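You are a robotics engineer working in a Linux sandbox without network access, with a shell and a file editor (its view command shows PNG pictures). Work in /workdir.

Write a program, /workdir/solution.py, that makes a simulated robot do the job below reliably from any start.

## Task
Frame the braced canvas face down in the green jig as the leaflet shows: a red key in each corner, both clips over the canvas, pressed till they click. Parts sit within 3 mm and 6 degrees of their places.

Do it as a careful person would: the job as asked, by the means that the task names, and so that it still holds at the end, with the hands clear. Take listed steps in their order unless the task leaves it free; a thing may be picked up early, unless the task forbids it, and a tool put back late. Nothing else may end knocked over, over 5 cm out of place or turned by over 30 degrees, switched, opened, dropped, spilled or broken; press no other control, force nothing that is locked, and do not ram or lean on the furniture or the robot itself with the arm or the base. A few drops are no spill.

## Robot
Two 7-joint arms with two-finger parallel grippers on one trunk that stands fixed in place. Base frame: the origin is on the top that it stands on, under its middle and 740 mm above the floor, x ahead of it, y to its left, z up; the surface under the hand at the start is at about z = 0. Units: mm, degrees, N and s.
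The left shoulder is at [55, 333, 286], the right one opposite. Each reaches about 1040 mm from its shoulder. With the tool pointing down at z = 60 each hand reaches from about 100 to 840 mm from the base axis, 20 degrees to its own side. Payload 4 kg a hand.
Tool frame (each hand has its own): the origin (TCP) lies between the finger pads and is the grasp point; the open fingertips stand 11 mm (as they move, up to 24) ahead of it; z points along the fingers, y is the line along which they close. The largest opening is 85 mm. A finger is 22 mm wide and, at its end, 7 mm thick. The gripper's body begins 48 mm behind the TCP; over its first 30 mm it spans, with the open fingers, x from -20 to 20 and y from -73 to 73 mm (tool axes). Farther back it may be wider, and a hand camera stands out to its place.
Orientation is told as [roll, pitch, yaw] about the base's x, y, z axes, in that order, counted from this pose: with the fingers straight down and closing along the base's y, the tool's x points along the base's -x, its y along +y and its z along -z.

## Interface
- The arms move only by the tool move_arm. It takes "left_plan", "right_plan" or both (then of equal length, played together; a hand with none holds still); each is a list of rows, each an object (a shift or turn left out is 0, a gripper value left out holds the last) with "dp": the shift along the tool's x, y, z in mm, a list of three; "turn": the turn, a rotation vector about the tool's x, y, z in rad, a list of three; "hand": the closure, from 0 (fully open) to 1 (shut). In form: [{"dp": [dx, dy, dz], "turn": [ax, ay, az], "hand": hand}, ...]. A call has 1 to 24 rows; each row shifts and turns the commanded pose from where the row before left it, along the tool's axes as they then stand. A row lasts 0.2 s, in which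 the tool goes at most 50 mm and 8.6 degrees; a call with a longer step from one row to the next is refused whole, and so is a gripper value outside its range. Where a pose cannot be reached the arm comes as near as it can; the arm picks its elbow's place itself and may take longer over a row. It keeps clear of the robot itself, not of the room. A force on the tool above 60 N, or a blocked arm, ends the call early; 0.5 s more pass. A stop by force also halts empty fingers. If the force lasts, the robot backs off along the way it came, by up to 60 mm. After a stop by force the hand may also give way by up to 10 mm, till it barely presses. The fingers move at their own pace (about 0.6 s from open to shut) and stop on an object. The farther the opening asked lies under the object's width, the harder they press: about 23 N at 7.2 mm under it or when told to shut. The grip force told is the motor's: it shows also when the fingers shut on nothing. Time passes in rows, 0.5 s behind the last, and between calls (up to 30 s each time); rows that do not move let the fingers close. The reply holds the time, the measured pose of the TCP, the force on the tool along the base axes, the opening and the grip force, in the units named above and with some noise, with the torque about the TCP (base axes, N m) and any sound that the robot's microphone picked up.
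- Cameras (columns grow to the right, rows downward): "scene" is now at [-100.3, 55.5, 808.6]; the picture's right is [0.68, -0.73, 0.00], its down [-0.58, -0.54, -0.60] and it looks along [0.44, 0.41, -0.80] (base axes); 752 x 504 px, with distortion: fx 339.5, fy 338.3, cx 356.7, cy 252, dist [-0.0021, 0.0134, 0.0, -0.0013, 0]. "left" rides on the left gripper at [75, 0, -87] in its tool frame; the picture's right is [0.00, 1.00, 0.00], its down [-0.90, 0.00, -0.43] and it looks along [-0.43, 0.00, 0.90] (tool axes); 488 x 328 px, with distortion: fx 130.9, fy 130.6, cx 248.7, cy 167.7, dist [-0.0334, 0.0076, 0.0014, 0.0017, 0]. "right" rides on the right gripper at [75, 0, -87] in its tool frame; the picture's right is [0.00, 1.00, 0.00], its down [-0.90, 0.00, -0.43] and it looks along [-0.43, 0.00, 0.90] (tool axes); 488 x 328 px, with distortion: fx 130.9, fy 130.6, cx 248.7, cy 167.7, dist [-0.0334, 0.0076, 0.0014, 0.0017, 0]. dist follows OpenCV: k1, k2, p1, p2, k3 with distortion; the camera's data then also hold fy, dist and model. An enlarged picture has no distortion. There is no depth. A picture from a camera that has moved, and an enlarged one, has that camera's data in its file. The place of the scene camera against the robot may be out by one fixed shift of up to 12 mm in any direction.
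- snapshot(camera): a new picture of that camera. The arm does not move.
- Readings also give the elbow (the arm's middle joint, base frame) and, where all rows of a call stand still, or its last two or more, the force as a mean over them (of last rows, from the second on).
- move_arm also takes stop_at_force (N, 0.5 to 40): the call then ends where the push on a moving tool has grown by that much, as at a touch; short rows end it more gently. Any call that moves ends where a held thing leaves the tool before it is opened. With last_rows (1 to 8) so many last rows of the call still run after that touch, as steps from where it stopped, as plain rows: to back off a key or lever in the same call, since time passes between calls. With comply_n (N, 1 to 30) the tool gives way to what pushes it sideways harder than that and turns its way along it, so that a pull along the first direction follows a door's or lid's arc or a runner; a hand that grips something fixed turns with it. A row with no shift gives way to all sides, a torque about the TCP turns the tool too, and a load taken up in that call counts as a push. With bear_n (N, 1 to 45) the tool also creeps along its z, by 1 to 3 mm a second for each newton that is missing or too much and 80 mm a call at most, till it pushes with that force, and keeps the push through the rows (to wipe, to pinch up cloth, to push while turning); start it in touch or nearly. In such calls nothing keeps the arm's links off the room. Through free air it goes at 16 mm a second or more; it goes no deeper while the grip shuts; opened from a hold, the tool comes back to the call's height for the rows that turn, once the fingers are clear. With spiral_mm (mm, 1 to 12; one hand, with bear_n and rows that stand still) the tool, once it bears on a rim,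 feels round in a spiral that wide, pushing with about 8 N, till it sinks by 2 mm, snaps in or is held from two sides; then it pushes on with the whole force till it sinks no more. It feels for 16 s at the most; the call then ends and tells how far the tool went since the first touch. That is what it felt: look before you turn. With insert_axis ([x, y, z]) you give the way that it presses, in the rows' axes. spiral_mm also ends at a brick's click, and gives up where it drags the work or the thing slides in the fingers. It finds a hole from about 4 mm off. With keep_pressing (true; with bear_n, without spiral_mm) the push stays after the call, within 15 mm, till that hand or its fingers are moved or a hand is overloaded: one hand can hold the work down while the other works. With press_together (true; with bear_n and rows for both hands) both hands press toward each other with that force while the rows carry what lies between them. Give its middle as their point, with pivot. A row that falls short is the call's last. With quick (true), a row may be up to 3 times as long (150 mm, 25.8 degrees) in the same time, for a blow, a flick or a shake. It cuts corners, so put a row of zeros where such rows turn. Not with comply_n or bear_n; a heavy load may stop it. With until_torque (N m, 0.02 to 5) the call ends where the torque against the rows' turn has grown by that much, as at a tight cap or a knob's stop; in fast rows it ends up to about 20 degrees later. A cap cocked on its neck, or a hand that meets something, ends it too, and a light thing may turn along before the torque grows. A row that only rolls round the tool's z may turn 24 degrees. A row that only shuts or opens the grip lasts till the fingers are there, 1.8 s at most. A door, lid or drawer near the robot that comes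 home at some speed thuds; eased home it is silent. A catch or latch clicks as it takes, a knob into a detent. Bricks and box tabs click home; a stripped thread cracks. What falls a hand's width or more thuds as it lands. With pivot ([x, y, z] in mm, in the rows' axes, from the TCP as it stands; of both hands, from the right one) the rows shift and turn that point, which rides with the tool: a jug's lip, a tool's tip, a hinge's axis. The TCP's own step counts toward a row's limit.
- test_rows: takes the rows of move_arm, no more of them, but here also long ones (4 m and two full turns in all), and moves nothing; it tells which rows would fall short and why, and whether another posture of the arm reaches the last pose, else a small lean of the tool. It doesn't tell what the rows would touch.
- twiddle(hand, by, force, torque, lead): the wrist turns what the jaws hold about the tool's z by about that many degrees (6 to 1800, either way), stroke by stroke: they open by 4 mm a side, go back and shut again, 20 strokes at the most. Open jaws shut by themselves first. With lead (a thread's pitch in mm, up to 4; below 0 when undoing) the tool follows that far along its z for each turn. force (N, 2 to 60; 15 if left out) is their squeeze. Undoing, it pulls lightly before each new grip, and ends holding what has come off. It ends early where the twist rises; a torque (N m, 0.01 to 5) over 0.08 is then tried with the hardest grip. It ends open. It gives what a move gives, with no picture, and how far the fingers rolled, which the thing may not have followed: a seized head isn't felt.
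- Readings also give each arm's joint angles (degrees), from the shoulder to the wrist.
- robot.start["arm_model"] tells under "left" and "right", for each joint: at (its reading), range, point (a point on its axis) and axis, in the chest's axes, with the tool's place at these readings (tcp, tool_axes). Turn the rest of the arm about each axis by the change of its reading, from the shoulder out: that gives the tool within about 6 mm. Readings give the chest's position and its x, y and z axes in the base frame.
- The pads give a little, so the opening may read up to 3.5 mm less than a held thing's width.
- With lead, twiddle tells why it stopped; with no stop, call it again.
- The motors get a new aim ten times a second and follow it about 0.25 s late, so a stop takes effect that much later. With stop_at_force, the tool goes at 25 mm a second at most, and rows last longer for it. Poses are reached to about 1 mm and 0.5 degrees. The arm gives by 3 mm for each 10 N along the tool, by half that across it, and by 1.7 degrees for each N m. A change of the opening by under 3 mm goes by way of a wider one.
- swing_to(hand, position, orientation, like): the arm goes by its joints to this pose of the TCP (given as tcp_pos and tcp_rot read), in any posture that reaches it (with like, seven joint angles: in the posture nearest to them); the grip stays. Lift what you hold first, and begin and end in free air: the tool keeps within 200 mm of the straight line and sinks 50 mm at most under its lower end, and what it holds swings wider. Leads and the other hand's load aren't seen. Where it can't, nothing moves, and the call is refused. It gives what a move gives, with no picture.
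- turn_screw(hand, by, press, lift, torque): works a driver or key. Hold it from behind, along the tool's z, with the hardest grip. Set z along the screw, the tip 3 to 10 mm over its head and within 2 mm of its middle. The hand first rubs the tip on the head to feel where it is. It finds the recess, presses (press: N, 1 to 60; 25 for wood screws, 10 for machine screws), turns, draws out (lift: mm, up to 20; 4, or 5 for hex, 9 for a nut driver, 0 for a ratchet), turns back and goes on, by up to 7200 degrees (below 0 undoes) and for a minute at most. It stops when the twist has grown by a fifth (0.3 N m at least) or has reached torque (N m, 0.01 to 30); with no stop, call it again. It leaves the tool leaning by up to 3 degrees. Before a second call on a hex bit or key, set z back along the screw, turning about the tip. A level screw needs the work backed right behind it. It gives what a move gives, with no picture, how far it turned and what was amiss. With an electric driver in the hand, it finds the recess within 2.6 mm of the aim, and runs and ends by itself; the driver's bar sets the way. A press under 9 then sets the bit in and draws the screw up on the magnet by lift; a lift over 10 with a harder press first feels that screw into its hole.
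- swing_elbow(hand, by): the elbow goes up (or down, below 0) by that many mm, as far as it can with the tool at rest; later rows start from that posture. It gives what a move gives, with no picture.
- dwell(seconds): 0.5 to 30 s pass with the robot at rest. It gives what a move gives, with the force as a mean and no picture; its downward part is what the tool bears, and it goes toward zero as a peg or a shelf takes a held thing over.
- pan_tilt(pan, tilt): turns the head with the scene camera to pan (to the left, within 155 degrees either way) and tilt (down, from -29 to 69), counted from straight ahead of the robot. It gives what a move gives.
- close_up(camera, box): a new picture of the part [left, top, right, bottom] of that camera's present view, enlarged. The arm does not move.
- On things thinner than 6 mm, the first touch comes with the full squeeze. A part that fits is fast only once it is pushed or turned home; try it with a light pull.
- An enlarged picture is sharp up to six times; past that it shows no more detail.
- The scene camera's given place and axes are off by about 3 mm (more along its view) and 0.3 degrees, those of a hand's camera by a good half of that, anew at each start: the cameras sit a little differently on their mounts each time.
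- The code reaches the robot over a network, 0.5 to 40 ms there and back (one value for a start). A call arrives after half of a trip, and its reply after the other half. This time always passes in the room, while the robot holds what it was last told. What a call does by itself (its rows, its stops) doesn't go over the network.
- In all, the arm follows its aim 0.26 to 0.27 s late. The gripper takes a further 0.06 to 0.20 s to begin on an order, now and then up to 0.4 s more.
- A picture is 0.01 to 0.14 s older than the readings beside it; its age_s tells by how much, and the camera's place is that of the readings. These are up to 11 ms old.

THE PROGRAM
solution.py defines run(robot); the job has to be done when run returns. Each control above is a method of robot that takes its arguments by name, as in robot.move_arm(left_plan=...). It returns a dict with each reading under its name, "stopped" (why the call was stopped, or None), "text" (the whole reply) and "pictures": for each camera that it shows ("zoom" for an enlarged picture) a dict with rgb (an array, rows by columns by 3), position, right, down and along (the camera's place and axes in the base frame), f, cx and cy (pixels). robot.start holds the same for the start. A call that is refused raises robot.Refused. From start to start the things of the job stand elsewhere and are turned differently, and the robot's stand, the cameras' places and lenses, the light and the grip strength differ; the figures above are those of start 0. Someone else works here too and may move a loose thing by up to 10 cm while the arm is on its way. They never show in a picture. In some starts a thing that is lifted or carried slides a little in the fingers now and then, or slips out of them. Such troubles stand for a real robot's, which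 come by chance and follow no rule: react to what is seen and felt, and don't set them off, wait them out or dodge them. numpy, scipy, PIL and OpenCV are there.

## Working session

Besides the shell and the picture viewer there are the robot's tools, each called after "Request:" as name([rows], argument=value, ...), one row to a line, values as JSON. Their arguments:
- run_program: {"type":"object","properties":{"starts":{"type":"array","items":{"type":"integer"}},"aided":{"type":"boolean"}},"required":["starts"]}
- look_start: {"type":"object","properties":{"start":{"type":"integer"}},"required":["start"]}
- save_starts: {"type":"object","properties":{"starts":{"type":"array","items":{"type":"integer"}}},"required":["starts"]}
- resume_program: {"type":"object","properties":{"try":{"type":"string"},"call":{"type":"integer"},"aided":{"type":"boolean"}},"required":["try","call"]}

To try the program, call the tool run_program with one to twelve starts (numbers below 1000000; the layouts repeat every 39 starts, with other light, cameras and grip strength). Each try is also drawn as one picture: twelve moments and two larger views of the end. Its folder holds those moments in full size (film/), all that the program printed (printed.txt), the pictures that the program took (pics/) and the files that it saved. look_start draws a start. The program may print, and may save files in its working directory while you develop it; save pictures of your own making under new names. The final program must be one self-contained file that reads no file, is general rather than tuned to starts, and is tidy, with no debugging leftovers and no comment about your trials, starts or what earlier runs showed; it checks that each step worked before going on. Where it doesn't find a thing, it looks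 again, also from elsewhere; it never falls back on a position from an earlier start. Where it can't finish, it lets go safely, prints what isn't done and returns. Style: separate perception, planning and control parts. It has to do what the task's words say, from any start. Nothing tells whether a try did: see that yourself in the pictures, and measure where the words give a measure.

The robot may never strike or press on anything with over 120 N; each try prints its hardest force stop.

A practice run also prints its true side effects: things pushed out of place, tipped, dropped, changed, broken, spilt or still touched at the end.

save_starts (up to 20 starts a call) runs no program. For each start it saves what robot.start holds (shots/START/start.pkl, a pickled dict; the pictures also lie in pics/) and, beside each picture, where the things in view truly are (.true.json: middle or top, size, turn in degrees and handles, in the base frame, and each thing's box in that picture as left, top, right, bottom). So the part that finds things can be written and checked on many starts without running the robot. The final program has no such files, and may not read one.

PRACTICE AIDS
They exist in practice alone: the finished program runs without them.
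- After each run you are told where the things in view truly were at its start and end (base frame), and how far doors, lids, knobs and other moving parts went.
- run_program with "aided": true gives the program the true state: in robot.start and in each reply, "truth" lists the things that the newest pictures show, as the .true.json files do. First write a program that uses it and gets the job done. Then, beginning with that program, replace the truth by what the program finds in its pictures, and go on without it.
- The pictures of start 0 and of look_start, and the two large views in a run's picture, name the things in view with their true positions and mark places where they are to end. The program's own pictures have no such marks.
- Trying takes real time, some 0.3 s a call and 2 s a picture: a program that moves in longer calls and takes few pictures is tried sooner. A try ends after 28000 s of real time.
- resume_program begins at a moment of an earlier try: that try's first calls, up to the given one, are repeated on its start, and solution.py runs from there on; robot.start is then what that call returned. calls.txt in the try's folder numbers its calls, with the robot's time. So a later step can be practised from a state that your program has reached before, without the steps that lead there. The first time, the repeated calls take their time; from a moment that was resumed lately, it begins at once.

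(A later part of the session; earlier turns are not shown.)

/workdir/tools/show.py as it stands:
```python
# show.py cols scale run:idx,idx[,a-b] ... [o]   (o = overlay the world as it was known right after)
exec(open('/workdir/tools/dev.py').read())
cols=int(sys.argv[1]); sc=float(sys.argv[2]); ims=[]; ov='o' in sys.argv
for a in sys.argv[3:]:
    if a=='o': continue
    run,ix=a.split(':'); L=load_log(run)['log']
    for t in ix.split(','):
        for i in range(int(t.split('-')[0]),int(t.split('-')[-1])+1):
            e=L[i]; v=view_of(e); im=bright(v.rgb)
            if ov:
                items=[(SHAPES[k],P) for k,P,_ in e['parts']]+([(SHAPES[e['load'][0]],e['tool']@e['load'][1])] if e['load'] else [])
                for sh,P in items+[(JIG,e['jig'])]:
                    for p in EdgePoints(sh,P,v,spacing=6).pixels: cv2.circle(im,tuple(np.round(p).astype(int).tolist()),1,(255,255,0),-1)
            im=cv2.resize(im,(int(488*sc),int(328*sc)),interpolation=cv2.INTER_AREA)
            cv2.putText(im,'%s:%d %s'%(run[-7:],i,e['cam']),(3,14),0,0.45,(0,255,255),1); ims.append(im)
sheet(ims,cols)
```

Request:
run_program(starts=[3,44,45,47,49,50,52,58])

```text
start 3: the program ran to its end; ended at 911 s after 542 calls; force stops 0; side effects: none; picture: runs/018_start3/film.png
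truly, at the start (base frame, mm): long frame moulding middle [302.0, 198.0, 15.0], turned -14.0 degrees; butterfly key middle [266.0, 489.0, 8.0], turned 46.0 degrees; short frame moulding middle [380.0, -176.0, 11.0], turned -178.0 degrees; long frame moulding middle [300.0, 283.0, 15.0], turned 0.0 degrees; butterfly key middle [135.0, 87.0, 8.0], turned 164.0 degrees; short frame moulding middle [321.0, -249.0, 11.0], turned -174.0 degrees; butterfly key middle [297.0, 408.0, 8.0], turned 65.0 degrees; braced canvas middle [326.0, -420.0, 8.0], turned 9.0 degrees; canvas clip middle [135.0, 341.0, 8.0], turned -154.0 degrees; canvas clip middle [377.0, 434.0, 8.0], turned 20.0 degrees; picture frame leaflet middle [605.0, -46.0, 133.0], turned -88.0 degrees
truly, at the end (base frame, mm): long frame moulding middle [216.0, 1.0, 27.0], turned -90.0 degrees; butterfly key middle [523.0, 256.0, 8.0], turned -45.0 degrees; short frame moulding middle [294.0, -103.0, 23.0], turned 0.0 degrees; long frame moulding middle [373.0, 0.0, 27.0], turned 90.0 degrees; short frame moulding middle [295.0, 104.0, 23.0], turned 180.0 degrees; butterfly key middle [212.0, -106.0, 26.0], turned -45.0 degrees; braced canvas middle [326.0, -420.0, 8.0], turned 9.0 degrees; canvas clip middle [377.0, 434.0, 8.0], turned 20.0 degrees
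[ 175| 93] Setback: the fingers came down on something at a short moulding
[ 179| 97] Setback: a short moulding is not where it was seen
[ 214|121] Setback: a short moulding did not go into its place
[ 226|130] Setback: a short moulding did not go into its place
[ 366|209] Setback: a key has not gone down into its pockets
[ 632|344] Setback: a key did not go into its place
[ 638|351] Setback: a key did not go into its place
[ 702|394] Setback: a key did not go into its place
[ 709|402] Setback: a key did not go into its place
[ 742|423] Setback: a key did not go into its place
[ 748|430] Setback: a key did not go into its place
[ 779|451] Setback: a key did not go into its place
[ 786|458] Setback: a key did not go into its place
[ 818|479] Setback: a key did not go into its place
[ 824|486] Setback: a key did not go into its place
[ 856|507] Setback: a key did not go into its place
[ 862|514] Setback: a key did not go into its place
[ 894|535] Giving up: a key did not go into its place
[ 911|542] Not fitted: 3 x key, 1 x canvas, 2 x clip
[ 911|542] END real 1291 cpu 200 pics 195

start 44: the program ran to its end; ended at 909 s after 445 calls; force stops 0; side effects: none; picture: runs/018_start44/film.png
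truly, at the start (base frame, mm): long frame moulding middle [365.0, 487.0, 15.0], turned 0.0 degrees; short frame moulding middle [257.0, 107.0, 11.0], turned -1.0 degrees; butterfly key middle [310.0, 808.0, 8.0], turned -139.0 degrees; long frame moulding middle [306.0, 620.0, 15.0], turned -160.0 degrees; butterfly key middle [94.0, 604.0, 8.0], turned 168.0 degrees; short frame moulding middle [203.0, 19.0, 11.0], turned -174.0 degrees; butterfly key middle [140.0, 733.0, 8.0], turned 58.0 degrees; braced canvas middle [325.0, -121.0, 8.0], turned 6.0 degrees; canvas clip middle [76.0, 440.0, 8.0], turned -31.0 degrees; canvas clip middle [191.0, 749.0, 8.0], turned 159.0 degrees; picture frame leaflet middle [560.0, 218.0, 133.0], turned -87.0 degrees; square pot rim middle [230.0, -263.0, 9.0], turned -90.0 degrees
truly, at the end (base frame, mm): long frame moulding middle [374.0, 300.0, 27.0], turned 90.0 degrees; short frame moulding middle [296.0, 196.0, 23.0], turned 0.0 degrees; butterfly key middle [212.0, 406.0, 26.0], turned -135.0 degrees; long frame moulding middle [216.0, 299.0, 27.0], turned -90.0 degrees; butterfly key middle [214.0, 192.0, 26.0], turned 136.0 degrees; short frame moulding middle [294.0, 403.0, 23.0], turned -180.0 degrees; butterfly key middle [377.0, 193.0, 26.0], turned -136.0 degrees; braced canvas middle [325.0, -121.0, 8.0], turned 6.0 degrees; canvas clip middle [76.0, 440.0, 8.0], turned -31.0 degrees; canvas clip middle [191.0, 749.0, 8.0], turned 159.0 degrees
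[ 278| 79] Setback: the long moulding has slid in the fingers
[ 490|200] Setback: a short moulding did not go into its place
[ 501|209] Setback: a short moulding did not go into its place
[ 619|289] Setback: a key did not go into its place
[ 626|297] Setback: a key did not go into its place
[ 703|346] Setback: a key has not gone down into its pockets
[ 898|443] Giving up: a key is nowhere to be seen
[ 909|445] Not fitted: 1 x key, 1 x canvas, 2 x clip
[ 909|445] END real 1293 cpu 305 pics 185

start 45: the program ran to its end; ended at 221 s after 151 calls; force stops 0; side effects: none; picture: runs/018_start45/film.png
truly, at the start (base frame, mm): long frame moulding middle [197.0, 559.0, 15.0], turned 176.0 degrees; butterfly key middle [295.0, 760.0, 8.0], turned -10.0 degrees; short frame moulding middle [177.0, 162.0, 11.0], turned 180.0 degrees; butterfly key middle [61.0, 703.0, 8.0], turned 158.0 degrees; long frame moulding middle [276.0, 677.0, 15.0], turned -16.0 degrees; butterfly key middle [48.0, 792.0, 8.0], turned -62.0 degrees; short frame moulding middle [275.0, 77.0, 11.0], turned 170.0 degrees; butterfly key middle [345.0, 796.0, 8.0], turned -134.0 degrees; braced canvas middle [265.0, -63.0, 8.0], turned -12.0 degrees; canvas clip middle [290.0, 829.0, 8.0], turned 26.0 degrees; canvas clip middle [9.0, 630.0, 8.0], turned -141.0 degrees; picture frame leaflet middle [542.0, 345.0, 133.0], turned -99.0 degrees; square pot rim middle [180.0, -213.0, 9.0], turned -90.0 degrees; grooved post middle [214.0, -319.0, 79.0], turned 180.0 degrees
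truly, at the end (base frame, mm): long frame moulding middle [197.0, 559.0, 15.0], turned 176.0 degrees; butterfly key middle [295.0, 760.0, 8.0], turned -10.0 degrees; short frame moulding middle [177.0, 162.0, 11.0], turned 180.0 degrees; butterfly key middle [61.0, 703.0, 8.0], turned 158.0 degrees; long frame moulding middle [276.0, 677.0, 15.0], turned -16.0 degrees; butterfly key middle [48.0, 792.0, 8.0], turned -62.0 degrees; short frame moulding middle [275.0, 77.0, 11.0], turned 170.0 degrees; butterfly key middle [345.0, 796.0, 8.0], turned -134.0 degrees; braced canvas middle [265.0, -63.0, 8.0], turned -12.0 degrees; canvas clip middle [290.0, 829.0, 8.0], turned 26.0 degrees; canvas clip middle [9.0, 630.0, 8.0], turned -141.0 degrees
[ 105| 52] Setback: a long moulding is not where it was seen
[ 146| 77] Setback: a long moulding is not where it was seen
[ 150| 83] Setback: a long moulding is not where it was seen
[ 155| 89] Setback: a long moulding is not where it was seen
[ 159| 95] Setback: a long moulding is not where it was seen
[ 162|101] Setback: a long moulding is not where it was seen
[ 200|126] Setback: a long moulding is not where it was seen
[ 204|132] Setback: a long moulding is not where it was seen
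[ 208|138] Setback: a long moulding is not where it was seen
[ 212|144] Setback: a long moulding is not where it was seen
[ 216|150] Giving up: a long moulding is not where it was seen
[ 221|151] Not fitted: 2 x long moulding, 2 x short moulding, 4 x key, 1 x canvas, 2 x clip
[ 221|151] END real 479 cpu 137 pics 123

start 47: the program ran to its end; ended at 895 s after 521 calls; force stops 0; side effects: none; picture: runs/018_start47/film.png
truly, at the start (base frame, mm): long frame moulding middle [300.0, 105.0, 15.0], turned 0.0 degrees; butterfly key middle [433.0, 236.0, 8.0], turned 127.0 degrees; short frame moulding middle [277.0, -293.0, 11.0], turned -173.0 degrees; butterfly key middle [442.0, 339.0, 8.0], turned 159.0 degrees; long frame moulding middle [240.0, 209.0, 15.0], turned 0.0 degrees; butterfly key middle [129.0, 281.0, 8.0], turned 30.0 degrees; short frame moulding middle [372.0, -386.0, 11.0], turned 180.0 degrees; butterfly key middle [319.0, 55.0, 8.0], turned 176.0 degrees; braced canvas middle [218.0, -523.0, 8.0], turned -1.0 degrees; canvas clip middle [224.0, 352.0, 8.0], turned 0.0 degrees; canvas clip middle [286.0, 361.0, 8.0], turned 6.0 degrees; picture frame leaflet middle [572.0, -49.0, 133.0], turned -94.0 degrees
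truly, at the end (base frame, mm): long frame moulding middle [374.0, -100.0, 27.0], turned 90.0 degrees; butterfly key middle [377.0, -207.0, 26.0], turned 45.0 degrees; short frame moulding middle [296.0, 4.0, 23.0], turned 180.0 degrees; butterfly key middle [378.0, 7.0, 26.0], turned 135.0 degrees; long frame moulding middle [217.0, -100.0, 27.0], turned -90.0 degrees; butterfly key middle [214.0, 7.0, 26.0], turned 45.0 degrees; short frame moulding middle [295.0, -204.0, 23.0], turned 0.0 degrees; butterfly key middle [324.0, 120.0, 8.0], turned -135.0 degrees; braced canvas middle [218.0, -523.0, 8.0], turned -1.0 degrees; canvas clip middle [224.0, 352.0, 8.0], turned 0.0 degrees; canvas clip middle [286.0, 361.0, 8.0], turned 6.0 degrees
[ 143| 89] Setback: a long moulding did not go into its place
[ 150| 95] Setback: a long moulding did not go into its place
[ 179|109] STOPPED move_arm stopped in row 7 (right hand): the held thing left the tool; the commanded pose is now the measured one
[ 179|109] Setback: stopped in row 7 (right hand): the held thing left the tool; the commanded pose is now the measured one
[ 329|200] Setback: a key has not gone down into its pockets
[ 683|375] Setback: a key did not go into its place
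[ 690|383] Setback: a key did not go into its place
[ 722|403] Setback: a key did not go into its place
[ 728|410] Setback: a key did not go into its place
[ 760|431] Setback: a key did not go into its place
[ 767|438] Setback: a key did not go into its place
[ 798|458] Setback: a key did not go into its place
[ 805|465] Setback: a key did not go into its place
[ 837|486] Setback: a key did not go into its place
[ 844|494] Setback: a key did not go into its place
[ 876|514] Giving up: a key did not go into its place
[ 895|521] Not fitted: 2 x key, 1 x canvas, 2 x clip
[ 895|521] END real 1237 cpu 178 pics 191

start 49: the program ran to its end; ended at 982 s after 581 calls; force stops 0; side effects: none; picture: runs/018_start49/film.png
truly, at the start (base frame, mm): long frame moulding middle [302.0, 276.0, 15.0], turned 1.0 degrees; butterfly key middle [289.0, 159.0, 8.0], turned -154.0 degrees; short frame moulding middle [178.0, -218.0, 11.0], turned 177.0 degrees; butterfly key middle [345.0, 355.0, 8.0], turned 171.0 degrees; long frame moulding middle [340.0, 528.0, 15.0], turned -167.0 degrees; butterfly key middle [177.0, 184.0, 8.0], turned -161.0 degrees; short frame moulding middle [245.0, -293.0, 11.0], turned -176.0 degrees; butterfly key middle [495.0, 332.0, 8.0], turned -64.0 degrees; braced canvas middle [255.0, -408.0, 8.0], turned -176.0 degrees; canvas clip middle [226.0, 349.0, 8.0], turned 170.0 degrees; canvas clip middle [281.0, 365.0, 8.0], turned 15.0 degrees; picture frame leaflet middle [585.0, 46.0, 133.0], turned -101.0 degrees
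truly, at the end (base frame, mm): long frame moulding middle [216.0, -1.0, 27.0], turned -90.0 degrees; butterfly key middle [324.0, 215.0, 8.0], turned 45.0 degrees; short frame moulding middle [295.0, 103.0, 23.0], turned -180.0 degrees; butterfly key middle [377.0, 107.0, 26.0], turned 137.0 degrees; long frame moulding middle [374.0, 0.0, 27.0], turned 90.0 degrees; butterfly key middle [213.0, 107.0, 26.0], turned -135.0 degrees; short frame moulding middle [296.0, -103.0, 23.0], turned 0.0 degrees; butterfly key middle [377.0, -107.0, 26.0], turned -135.0 degrees; braced canvas middle [255.0, -408.0, 8.0], turned -176.0 degrees; canvas clip middle [226.0, 349.0, 8.0], turned 170.0 degrees; canvas clip middle [281.0, 365.0, 8.0], turned 15.0 degrees
[ 239|130] Setback: a short moulding did not go into its place
[ 240|132] Setback: the short moulding has slid in the fingers
[ 373|219] Setback: a key has not gone down into its pockets
[ 614|350] Setback: a key did not go into its place
[ 621|358] Setback: a key did not go into its place
[ 653|378] Setback: a key did not go into its place
[ 660|386] Setback: a key did not go into its place
[ 686|400] STOPPED swing_to stopped (right hand): the held thing left the tool; the commanded pose is now the measured one
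[ 686|400] Setback: stopped (right hand): the held thing left the tool; the commanded pose is now the measured one
[ 887|518] Setback: a key did not go into its place
[ 894|525] Setback: a key did not go into its place
[ 925|545] Setback: a key did not go into its place
[ 933|553] Setback: a key did not go into its place
[ 965|574] Giving up: a key did not go into its place
[ 982|581] Not fitted: 2 x key, 1 x canvas, 2 x clip
[ 982|581] END real 1377 cpu 223 pics 238

start 50: the program ran to its end; ended at 937 s after 529 calls; force stops 0; side effects: none; picture: runs/018_start50/film.png
truly, at the start (base frame, mm): long frame moulding middle [301.0, 105.0, 15.0], turned 173.0 degrees; butterfly key middle [214.0, 377.0, 8.0], turned -57.0 degrees; short frame moulding middle [267.0, -277.0, 11.0], turned 179.0 degrees; butterfly key middle [96.0, 128.0, 8.0], turned 114.0 degrees; long frame moulding middle [324.0, 231.0, 15.0], turned -12.0 degrees; butterfly key middle [440.0, -10.0, 8.0], turned -115.0 degrees; short frame moulding middle [265.0, -345.0, 11.0], turned -180.0 degrees; butterfly key middle [352.0, 329.0, 8.0], turned 131.0 degrees; braced canvas middle [324.0, -510.0, 8.0], turned 173.0 degrees; canvas clip middle [259.0, 434.0, 8.0], turned -72.0 degrees; canvas clip middle [161.0, 343.0, 8.0], turned 135.0 degrees; picture frame leaflet middle [579.0, 5.0, 133.0], turned -95.0 degrees
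truly, at the end (base frame, mm): long frame moulding middle [374.0, -100.0, 27.0], turned 90.0 degrees; butterfly key middle [377.0, -207.0, 26.0], turned -135.0 degrees; short frame moulding middle [296.0, -203.0, 23.0], turned 0.0 degrees; butterfly key middle [213.0, 7.0, 26.0], turned 45.0 degrees; long frame moulding middle [216.0, -100.0, 27.0], turned -90.0 degrees; butterfly key middle [462.0, 89.0, 7.0], turned 52.0 degrees; short frame moulding middle [295.0, 4.0, 23.0], turned 180.0 degrees; butterfly key middle [377.0, 7.0, 26.0], turned 138.0 degrees; braced canvas middle [324.0, -510.0, 8.0], turned 173.0 degrees; canvas clip middle [259.0, 434.0, 8.0], turned -72.0 degrees
[  99| 76] STOPPED swing_to stopped (left hand): the held thing left the tool; the commanded pose is now the measured one
[  99| 76] Setback: stopped (left hand): the held thing left the tool; the commanded pose is now the measured one
[ 140|103] Setback: the long moulding has slid in the fingers
[ 181|131] Setback: a short moulding did not go into its place
[ 182|133] Setback: the short moulding has slid in the fingers
[ 194|142] Setback: a short moulding did not go into its place
[ 367|242] Setback: a key has not gone down into its pockets
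[ 494|311] REFUSED swing_to was refused: it found no way there; nothing moved
[ 642|369] Setback: a key did not go into its place
[ 649|377] Setback: a key did not go into its place
[ 703|412] STOPPED swing_to stopped (right hand): the held thing left the tool; the commanded pose is now the measured one
[ 703|412] Setback: stopped (right hand): the held thing left the tool; the commanded pose is now the measured one
[ 928|526] Giving up: a key is nowhere to be seen
[ 937|528] Not fitted: 2 x key, 1 x canvas, 2 x clip
[ 937|528] END real 1318 cpu 198 pics 240

start 52: the program ran to its end; ended at 8 s after 11 calls; force stops 0; side effects: none; picture: runs/018_start52/film.png
truly, at the start (base frame, mm): long frame moulding middle [338.0, 181.0, 15.0], turned -4.0 degrees; butterfly key middle [153.0, 95.0, 8.0], turned -7.0 degrees; short frame moulding middle [365.0, -204.0, 11.0], turned -170.0 degrees; butterfly key middle [319.0, 474.0, 8.0], turned -76.0 degrees; long frame moulding middle [303.0, 305.0, 15.0], turned 1.0 degrees; butterfly key middle [202.0, 357.0, 8.0], turned 160.0 degrees; short frame moulding middle [245.0, -286.0, 11.0], turned -178.0 degrees; butterfly key middle [276.0, 372.0, 8.0], turned 146.0 degrees; braced canvas middle [287.0, -409.0, 8.0], turned -166.0 degrees; canvas clip middle [91.0, 251.0, 8.0], turned 119.0 degrees; canvas clip middle [377.0, 382.0, 8.0], turned 29.0 degrees; picture frame leaflet middle [609.0, 71.0, 133.0], turned -87.0 degrees
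truly, at the end (base frame, mm): long frame moulding middle [338.0, 181.0, 15.0], turned -4.0 degrees; butterfly key middle [153.0, 95.0, 8.0], turned -7.0 degrees; short frame moulding middle [365.0, -204.0, 11.0], turned -170.0 degrees; butterfly key middle [319.0, 474.0, 8.0], turned -76.0 degrees; long frame moulding middle [303.0, 305.0, 15.0], turned 1.0 degrees; butterfly key middle [202.0, 357.0, 8.0], turned 160.0 degrees; short frame moulding middle [245.0, -286.0, 11.0], turned -178.0 degrees; butterfly key middle [276.0, 372.0, 8.0], turned 146.0 degrees; braced canvas middle [287.0, -409.0, 8.0], turned -166.0 degrees; canvas clip middle [91.0, 251.0, 8.0], turned 119.0 degrees; canvas clip middle [377.0, 382.0, 8.0], turned 29.0 degrees; picture frame leaflet middle [609.0, 71.0, 133.0], turned -87.0 degrees
[   8| 11] Giving up: the jig is not in sight
[   8| 11] Not fitted: 2 x long moulding, 2 x short moulding, 4 x key, 1 x canvas, 2 x clip
[   8| 11] END real 27 cpu 6 pics 8

start 58: the program ran to its end; ended at 1136 s after 620 calls; force stops 0; side effects: none; picture: runs/018_start58/film.png
truly, at the start (base frame, mm): long frame moulding middle [295.0, 111.0, 15.0], turned 1.0 degrees; butterfly key middle [280.0, 60.0, 8.0], turned -148.0 degrees; short frame moulding middle [385.0, -312.0, 11.0], turned 179.0 degrees; butterfly key middle [68.0, 179.0, 8.0], turned -111.0 degrees; long frame moulding middle [244.0, 186.0, 15.0], turned -3.0 degrees; butterfly key middle [193.0, 400.0, 8.0], turned 157.0 degrees; short frame moulding middle [326.0, -381.0, 11.0], turned 180.0 degrees; butterfly key middle [176.0, 267.0, 8.0], turned -178.0 degrees; braced canvas middle [307.0, -507.0, 8.0], turned 170.0 degrees; canvas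 clip middle [117.0, -14.0, 8.0], turned 62.0 degrees; canvas clip middle [461.0, 306.0, 8.0], turned -33.0 degrees; picture frame leaflet middle [609.0, -30.0, 133.0], turned -88.0 degrees; grooved post middle [264.0, -769.0, 79.0], turned 180.0 degrees; square pot rim middle [230.0, -663.0, 9.0], turned -90.0 degrees; grooved post middle [206.0, -769.0, 79.0], turned 180.0 degrees; grooved post middle [264.0, -827.0, 79.0], turned 180.0 degrees
truly, at the end (base frame, mm): long frame moulding middle [216.0, -100.0, 27.0], turned -90.0 degrees; butterfly key middle [376.0, -208.0, 26.0], turned -135.0 degrees; short frame moulding middle [294.0, 4.0, 23.0], turned -180.0 degrees; long frame moulding middle [373.0, -101.0, 27.0], turned 90.0 degrees; butterfly key middle [320.0, 123.0, 7.0], turned 91.0 degrees; short frame moulding middle [294.0, -204.0, 23.0], turned 0.0 degrees; butterfly key middle [376.0, 7.0, 26.0], turned 135.0 degrees; braced canvas middle [307.0, -507.0, 8.0], turned 170.0 degrees; canvas clip middle [461.0, 306.0, 8.0], turned -33.0 degrees
[  74| 43] Setback: the fingers came down on something at a long moulding
[  78| 49] Setback: a long moulding is not where it was seen
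[ 255|157] Setback: the key has slid in the fingers
[ 269|169] Setback: a key has not gone down into its pockets
[ 668|341] Setback: a key did not go into its place
[ 676|349] Setback: a key did not go into its place
solution.py:2421: RuntimeWarning: invalid value encountered in arccos
  _wrap(Planner,'transfer',lambda r,s,pl,kind,st:_p('PLAN',kind,r and '%s %s -> %s %s lean %.0f gc %.1f open %.0f cost %.1f'%(r.side,_xy(r.part.pose),r.goal.place,_xy(r.goal.pose),np.degrees(np.arccos(-r.grasp.tool[2,2])),r.grasp.cost,r.grasp.opening,r.cost),'%.1fs'%(_time.process_time()-s)),lambda *a:_time.process_time())
[ 762|403] Setback: a key has not gone down into its pockets
[ 990|523] Setback: the key has slid in the fingers
[ 999|531] Setback: a key did not go into its place
[1006|538] Setback: a key did not go into its place
[1033|553] Setback: the key has slid in the fingers
[1041|560] Setback: a key did not go into its place
[1048|568] Setback: a key did not go into its place
[1076|583] Setback: the key has slid in the fingers
[1084|590] Setback: a key did not go into its place
[1091|598] Setback: a key did not go into its place
[1118|613] Giving up: the key has slid in the fingers
[1136|620] Not fitted: 2 x key, 1 x canvas, 2 x clip
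[1136|620] END real 1603 cpu 268 pics 250
```

```bash
cd /workdir && for s in 3 44 47 49 50 58; do echo == $s; grep -B6 "has not gone down" runs/018_start$s/trace.txt | cut -c1-165 | grep -v "grip\|rec key"; done
```

```text
== 3
[ 352|197]   inhand key 0.77:0.77/37 (-0.3 0.0 0.3|-0.1 -1.1 0.1) [82]
[ 352|198]   frame (-0.6 0.0 0.0|0.3) (-0.4 -0.7 0.0|-0.1) (-0.2 -0.5 0.0|-0.1) (-1.9 -0.2 0.0|0.1) [83]
[ 358|202]   lower left 0.4 part-seat (-0.5 -0.1 0.4|0.3 0.1 -0.2) F [-0.3 -1.6  3.5]
[ 364|207]   press -0.2 F [ 1.5 -1.3  2.2]
[ 366|209] Setback: a key has not gone down into its pockets
== 44
[ 690|335]   inhand key 0.84:0.84/36 (0.0 0.1 0.8|0.0 -0.2 0.1) [124]
[ 690|336]   frame (0.4 -1.2 0.0|0.0) (0.0 0.0 0.0|0.2) (0.7 -0.2 0.0|0.2) (0.0 -0.4 0.0|-0.3) [125]
[ 696|340]   lower left -0.5 part-seat (-0.0 0.0 -0.5|-0.2 0.1 0.1) F [ 0.8 -0.3  2.7]
[ 702|345]   press -0.7 F [ 0.7 -0.5  6.3]
[ 703|346] Setback: a key has not gone down into its pockets
== 47
[ 316|189]   inhand key 0.85:0.85/41 (0.4 -0.1 0.4|0.0 -0.9 -0.1) [85]
[ 316|190]   frame (-0.0 -1.3 0.0|-0.1) (-0.6 0.2 0.0|0.1) (-0.5 -0.8 0.0|-0.0) (0.0 0.1 0.0|-0.2) [86]
[ 321|193]   lower left -0.0 part-seat (0.2 -0.2 -0.0|0.2 -0.1 -0.0) F [-0.6 -0.3  2.9]
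[ 328|198]   press -0.4 F [-1.1 -0.1  6.1]
[ 329|200] Setback: a key has not gone down into its pockets
== 49
[ 360|208]   inhand key 0.78:0.78/40 (-0.0 0.0 -0.0|-0.2 -0.2 0.2) [81]
[ 360|209]   frame (0.4 -0.7 0.0|0.1) (-0.0 -1.0 0.0|0.0) (0.6 -0.3 0.0|0.1) (-0.0 0.1 0.0|-0.1) [82]
[ 364|212]   lower left -0.3 part-seat (-0.1 -0.2 -0.3|0.0 0.0 -0.3) F [-0.5 -1.8  2.6]
[ 371|217]   press -0.4 F [-0.6 -1.8  4.1]
[ 373|219] Setback: a key has not gone down into its pockets
== 50
[ 354|231]   inhand key 0.78:0.78/38 (-0.7 -0.0 0.4|-0.1 -1.4 0.1) [103]
[ 354|232]   frame (0.9 -1.1 0.0|-0.1) (-0.2 -0.2 0.0|-0.1) (0.1 0.2 0.0|-0.2) (1.1 0.6 0.0|-0.1) [104]
[ 359|235]   lower left 0.1 part-seat (-0.5 -0.1 0.1|0.1 0.1 0.1) F [0.3 0.  3.1]
[ 366|240]   press -0.2 F [-0.4 -1.4  5.2]
[ 367|242] Setback: a key has not gone down into its pockets
== 58
[ 255|157]   inhand key 0.83:0.83/45 (-6.5 -0.4 10.9|0.0 3.8 -0.2) [78]
[ 255|157] Setback: the key has slid in the fingers
[ 256|159]   inhand key 0.84:0.84/45 (-0.2 0.1 -0.5|0.0 -0.0 0.0) [79]
[ 256|160]   frame (1.1 -0.6 0.0|-0.0) (-0.4 -0.8 0.0|0.0) (-0.4 -0.9 0.0|0.0) (-0.3 -0.4 0.0|0.0) [80]
[ 261|163]   lower left -2.0 part-seat (0.2 -0.3 -2.0|-0.1 -0.1 0.0) F [-0.4  0.3  0.1]
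[ 267|168]   press 6.5 F [ 0.7 -0.2  0.8]
[ 269|169] Setback: a key has not gone down into its pockets
--
[ 749|391]   inhand key 0.78:0.78/40 (0.1 -0.1 0.5|-0.1 -1.3 0.1) [158]
[ 749|392]   frame (0.5 -0.2 0.0|0.0) (-1.0 -0.3 0.0|0.1) (0.6 0.6 0.0|-0.1) (0.1 -0.6 0.0|0.0) [159]
[ 754|396]   lower left 0.5 part-seat (0.4 0.1 0.5|0.1 0.2 -0.2) F [-0.8 -0.2  0.2]
[ 761|401]   press -0.1 F [-0.8  1.4  5.3]
[ 762|403] Setback: a key has not gone down into its pockets
```

```bash
cd /workdir && python3 tools/show.py 4 0.8 018_start3:84 018_start44:126 018_start47:87 018_start49:83 018_start50:105 018_start58:160,77-81 018_start50:103 && grep -n "did not go\|inhand\|lower\|frame\|PLAN" runs/018_start44/trace.txt | sed -n 1,60p | cut -c1-175
```

```text
36:[ 227| 68] PLAN long moulding left (365.9 482.0 0.0|-0.1) -> 1 (376.9 299.4 12.0|89.9) lean 0 gc 0.5 open 43 cost 2.2 1.0s
39:[ 278| 79]   inhand long moulding 0.89:0.00/0 0.78/21 (-0.0 0.0 10.4|0.0 0.7 0.1) [51]
41:[ 279| 81]   inhand long moulding 0.90:0.00/0 0.81/23 (-0.3 0.1 0.1|0.1 -0.1 0.0) [52]
42:[ 286| 85]   lower left -1.2 part-seat (0.2 -0.2 -1.2|0.2 -0.1 -0.3) F [0.3 0.3 1.3]
48:[ 324|112] PLAN long moulding left (304.9 623.6 0.0|-159.9) -> None (83.2 155.9 0.0|-135.1) lean 12 gc 3.0 open 52 cost 6.2 12.2s
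51:[ 368|125]   lower left 1.2 part-seat (-0.1 -0.0 1.2|0.0 0.5 -0.2) F [-1.1 -0.8  1.2]
52:[ 371|127] PLAN long moulding right (83.2 155.9 0.0|-135.1) -> 0 (213.9 299.7 12.0|-90.1) lean 0 gc 0.0 open 52 cost 2.5 0.5s
54:[ 395|140] PLAN long moulding right (83.2 155.9 0.0|-135.1) -> 0 (213.9 299.7 12.0|-90.1) lean 0 gc 0.0 open 52 cost 2.0 0.5s
57:[ 417|151]   inhand long moulding 0.80:0.79/23 0.00/0 (-0.3 -0.0 0.5|0.0 -0.0 -0.0) [87]
58:[ 423|155]   lower left -0.3 part-seat (0.3 -0.2 -0.3|-0.0 -0.1 0.1) F [-0.1  0.2  2.3]
61:[ 427|159] PLAN short moulding right (254.5 103.4 0.0|-0.7) -> 1 (295.3 192.7 12.0|-0.1) lean 0 gc 0.0 open 52 cost 0.7 1.2s
64:[ 443|169]   inhand short moulding 0.83:0.00/0 0.72/31 (-1.1 0.1 0.3|0.1 -0.8 0.0) [92]
65:[ 448|173]   lower left 0.3 part-seat (0.0 -0.1 0.3|-0.0 0.1 -0.0) F [ 0.5 -1.6 -0.3]
66:[ 453|176]   lower left -0.2 part-seat (-0.1 0.1 -0.2|0.1 0.5 0.2) F [ 0.5 -1.3  4.1]
69:[ 456|180] PLAN short moulding left (200.8 22.5 0.0|-174.6) -> 0 (295.6 406.5 12.0|179.9) lean 12 gc 0.7 open 52 cost 2.9 1.1s
72:[ 479|192]   inhand short moulding 0.66:0.62/31 0.00/0 (0.9 0.4 0.7|0.4 0.1 0.4) [97]
73:[ 485|196]   lower left 1.1 part-seat (0.3 0.0 1.1|-0.2 0.1 0.2) F [-1.5  0.1  3.4]
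74:[ 489|199]   lower left 3.2 part-seat (-0.2 -0.2 3.2|-0.2 -0.0 0.0) F [ 0.4 -0.1 -0.1]
75:[ 490|200] Setback: a short moulding did not go into its place
76:[ 491|202]   inhand short moulding 0.74:0.55/31 0.00/0 (0.8 0.3 -1.1|0.3 2.7 0.2) [98]
77:[ 496|206]   lower left 1.7 part-seat (-0.7 -0.0 1.7|-0.1 0.5 -0.0) F [-1.9  0.1  2.4]
78:[ 500|208]   lower left 3.7 part-seat (-0.4 0.2 3.7|0.0 0.1 -0.2) F [-0.3 -0.6  1. ]
79:[ 501|209] Setback: a short moulding did not go into its place
80:[ 506|211]   inhand short moulding 0.70:0.47/32 0.00/0 (0.9 0.0 -1.0|-0.0 1.6 -0.2) [99]
81:[ 512|213]   lower left 4.5 part-seat (-1.2 0.5 4.5|0.0 0.4 0.1) F [-0.1 -1.5  0.4]
82:[ 515|215] PLAN short moulding left (404.0 635.4 0.0|-135.1) -> 0 (295.6 406.5 12.0|179.9) lean 12 gc 0.7 open 52 cost 1.4 1.0s
85:[ 528|225]   inhand short moulding 0.72:0.58/31 0.00/0 (-0.7 0.1 -0.1|0.1 -0.9 0.0) [102]
86:[ 532|228]   lower left -0.2 part-seat (0.1 0.1 -0.2|0.1 0.0 -0.2) F [ 0.3  0.  -1.1]
87:[ 536|230]   lower left -0.1 part-seat (0.2 0.0 -0.1|-0.0 -0.6 -0.2) F [ 0.  -0.5  0.7]
90:[ 539|234] PLAN key left (292.4 706.9 0.0|7.9) -> 1 (377.5 406.5 18.5|-45.3) lean 0 gc 0.0 open 40 cost 0.6 1.4s
93:[ 554|243]   inhand key 0.71:0.71/40 (0.2 -0.0 0.3|0.1 -0.8 -0.1) [106]
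94:[ 554|244]   frame (0.9 -0.8 0.0|-0.0) (0.3 -0.2 0.0|0.1) (0.3 -0.0 0.0|0.3) (0.2 -0.5 0.0|-0.3) [107]
95:[ 560|248]   lower left 0.1 part-seat (0.2 -0.2 0.1|-0.3 -0.1 0.1) F [-0.1  0.4  0. ]
98:[ 567|255] PLAN key left (140.7 733.7 0.0|55.5) -> 0 (377.3 193.1 18.5|-135.0) lean 0 gc 0.0 open 40 cost 1.1 0.7s
101:[ 583|264]   inhand key 0.91:0.91/41 (0.4 -0.0 0.2|0.1 -0.1 -0.1) [110]
102:[ 583|265]   frame (0.4 -1.2 0.0|0.0) (0.3 -0.2 0.0|0.1) (0.7 -0.2 0.0|0.3) (0.2 -0.5 0.0|-0.3) [111]
103:[ 588|268]   lower left 0.1 part-seat (0.1 0.8 0.1|-0.1 -0.0 0.2) F [-1.1  0.2  3.6]
106:[ 596|275] PLAN key left (94.4 604.2 0.0|-12.0) -> 3 (214.1 192.3 18.5|-44.9) lean 24 gc 2.0 open 40 cost 4.6 1.2s
109:[ 614|284]   inhand key 0.66:0.66/48 (-0.7 0.0 1.3|-0.0 -0.9 0.0) [114]
110:[ 614|285]   frame (0.4 -1.2 0.0|0.0) (0.3 0.1 0.0|0.1) (0.9 0.6 0.0|0.2) (0.2 -0.5 0.0|-0.3) [115]
111:[ 618|288]   lower left 4.1 part-seat (-0.4 -0.0 4.1|-0.1 0.1 0.1) F [-0.1  1.   0.6]
112:[ 619|289] Setback: a key did not go into its place
113:[ 620|291]   inhand key 0.67:0.67/50 (-0.1 0.0 0.7|-0.0 -0.4 0.0) [116]
114:[ 620|292]   frame (0.4 -1.2 0.0|0.0) (0.3 0.1 0.0|0.1) (0.9 0.5 0.0|0.2) (0.2 -0.5 0.0|-0.3) [117]
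115:[ 625|296]   lower left 3.6 part-seat (-0.6 0.1 3.6|-0.2 0.2 0.1) F [0.4 0.3 0.3]
116:[ 626|297] Setback: a key did not go into its place
117:[ 629|299]   inhand key 0.81:0.81/50 (0.0 -0.0 -0.2|0.0 0.2 -0.0) [118]
118:[ 636|301]   lower left -1.0 part-seat (0.4 0.2 -1.0|0.1 0.0 0.1) F [-0.6  0.   2.4]
119:[ 638|303] PLAN key right (363.1 75.4 0.0|-45.1) -> 3 (214.4 192.7 18.5|-44.9) lean 0 gc 0.0 open 40 cost 1.8 0.7s
122:[ 657|314]   inhand key 0.80:0.80/40 (-0.0 0.2 0.4|-0.0 -1.4 0.1) [120]
123:[ 657|315]   frame (0.4 -1.2 0.0|0.0) (1.0 -0.3 0.0|0.2) (0.7 -0.2 0.0|0.2) (0.2 -0.5 0.0|-0.3) [121]
124:[ 661|318]   lower left -0.1 part-seat (0.0 0.4 -0.1|-0.0 -0.0 -0.1) F [-0.3 -1.1  1.6]
127:[ 669|325] PLAN key left (310.5 808.2 0.0|40.0) -> 2 (213.7 406.6 18.5|44.8) lean 36 gc 3.7 open 40 cost 6.3 0.6s
130:[ 690|335]   inhand key 0.84:0.84/36 (0.0 0.1 0.8|0.0 -0.2 0.1) [124]
131:[ 690|336]   frame (0.4 -1.2 0.0|0.0) (0.0 0.0 0.0|0.2) (0.7 -0.2 0.0|0.2) (0.0 -0.4 0.0|-0.3) [125]
132:[ 696|340]   lower left -0.5 part-seat (-0.0 0.0 -0.5|-0.2 0.1 0.1) F [ 0.8 -0.3  2.7]
```

```bash
cd /workdir; ls; wc -l src/*.py; ls runs | tail -20
```

```text
pics
runs
shots
solution.py
src
start0
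tools
view
   240 src/00_head.py
   192 src/10_models.py
   290 src/20_fit.py
    84 src/30_search.py
   113 src/35_world.py
   108 src/40_recognition.py
   138 src/50_kinematics.py
   414 src/60_planning.py
   133 src/70_control.py
   114 src/75_eyes.py
   257 src/77_mover.py
   284 src/80_job.py
  2367 total
016_start39
016_start42
016_start45
016_start47
016_start49
016_start50
016_start56
016_start58
017_start13
017_start17
017_start3
017_start5
018_start3
018_start44
018_start45
018_start47
018_start49
018_start50
018_start52
018_start58
```

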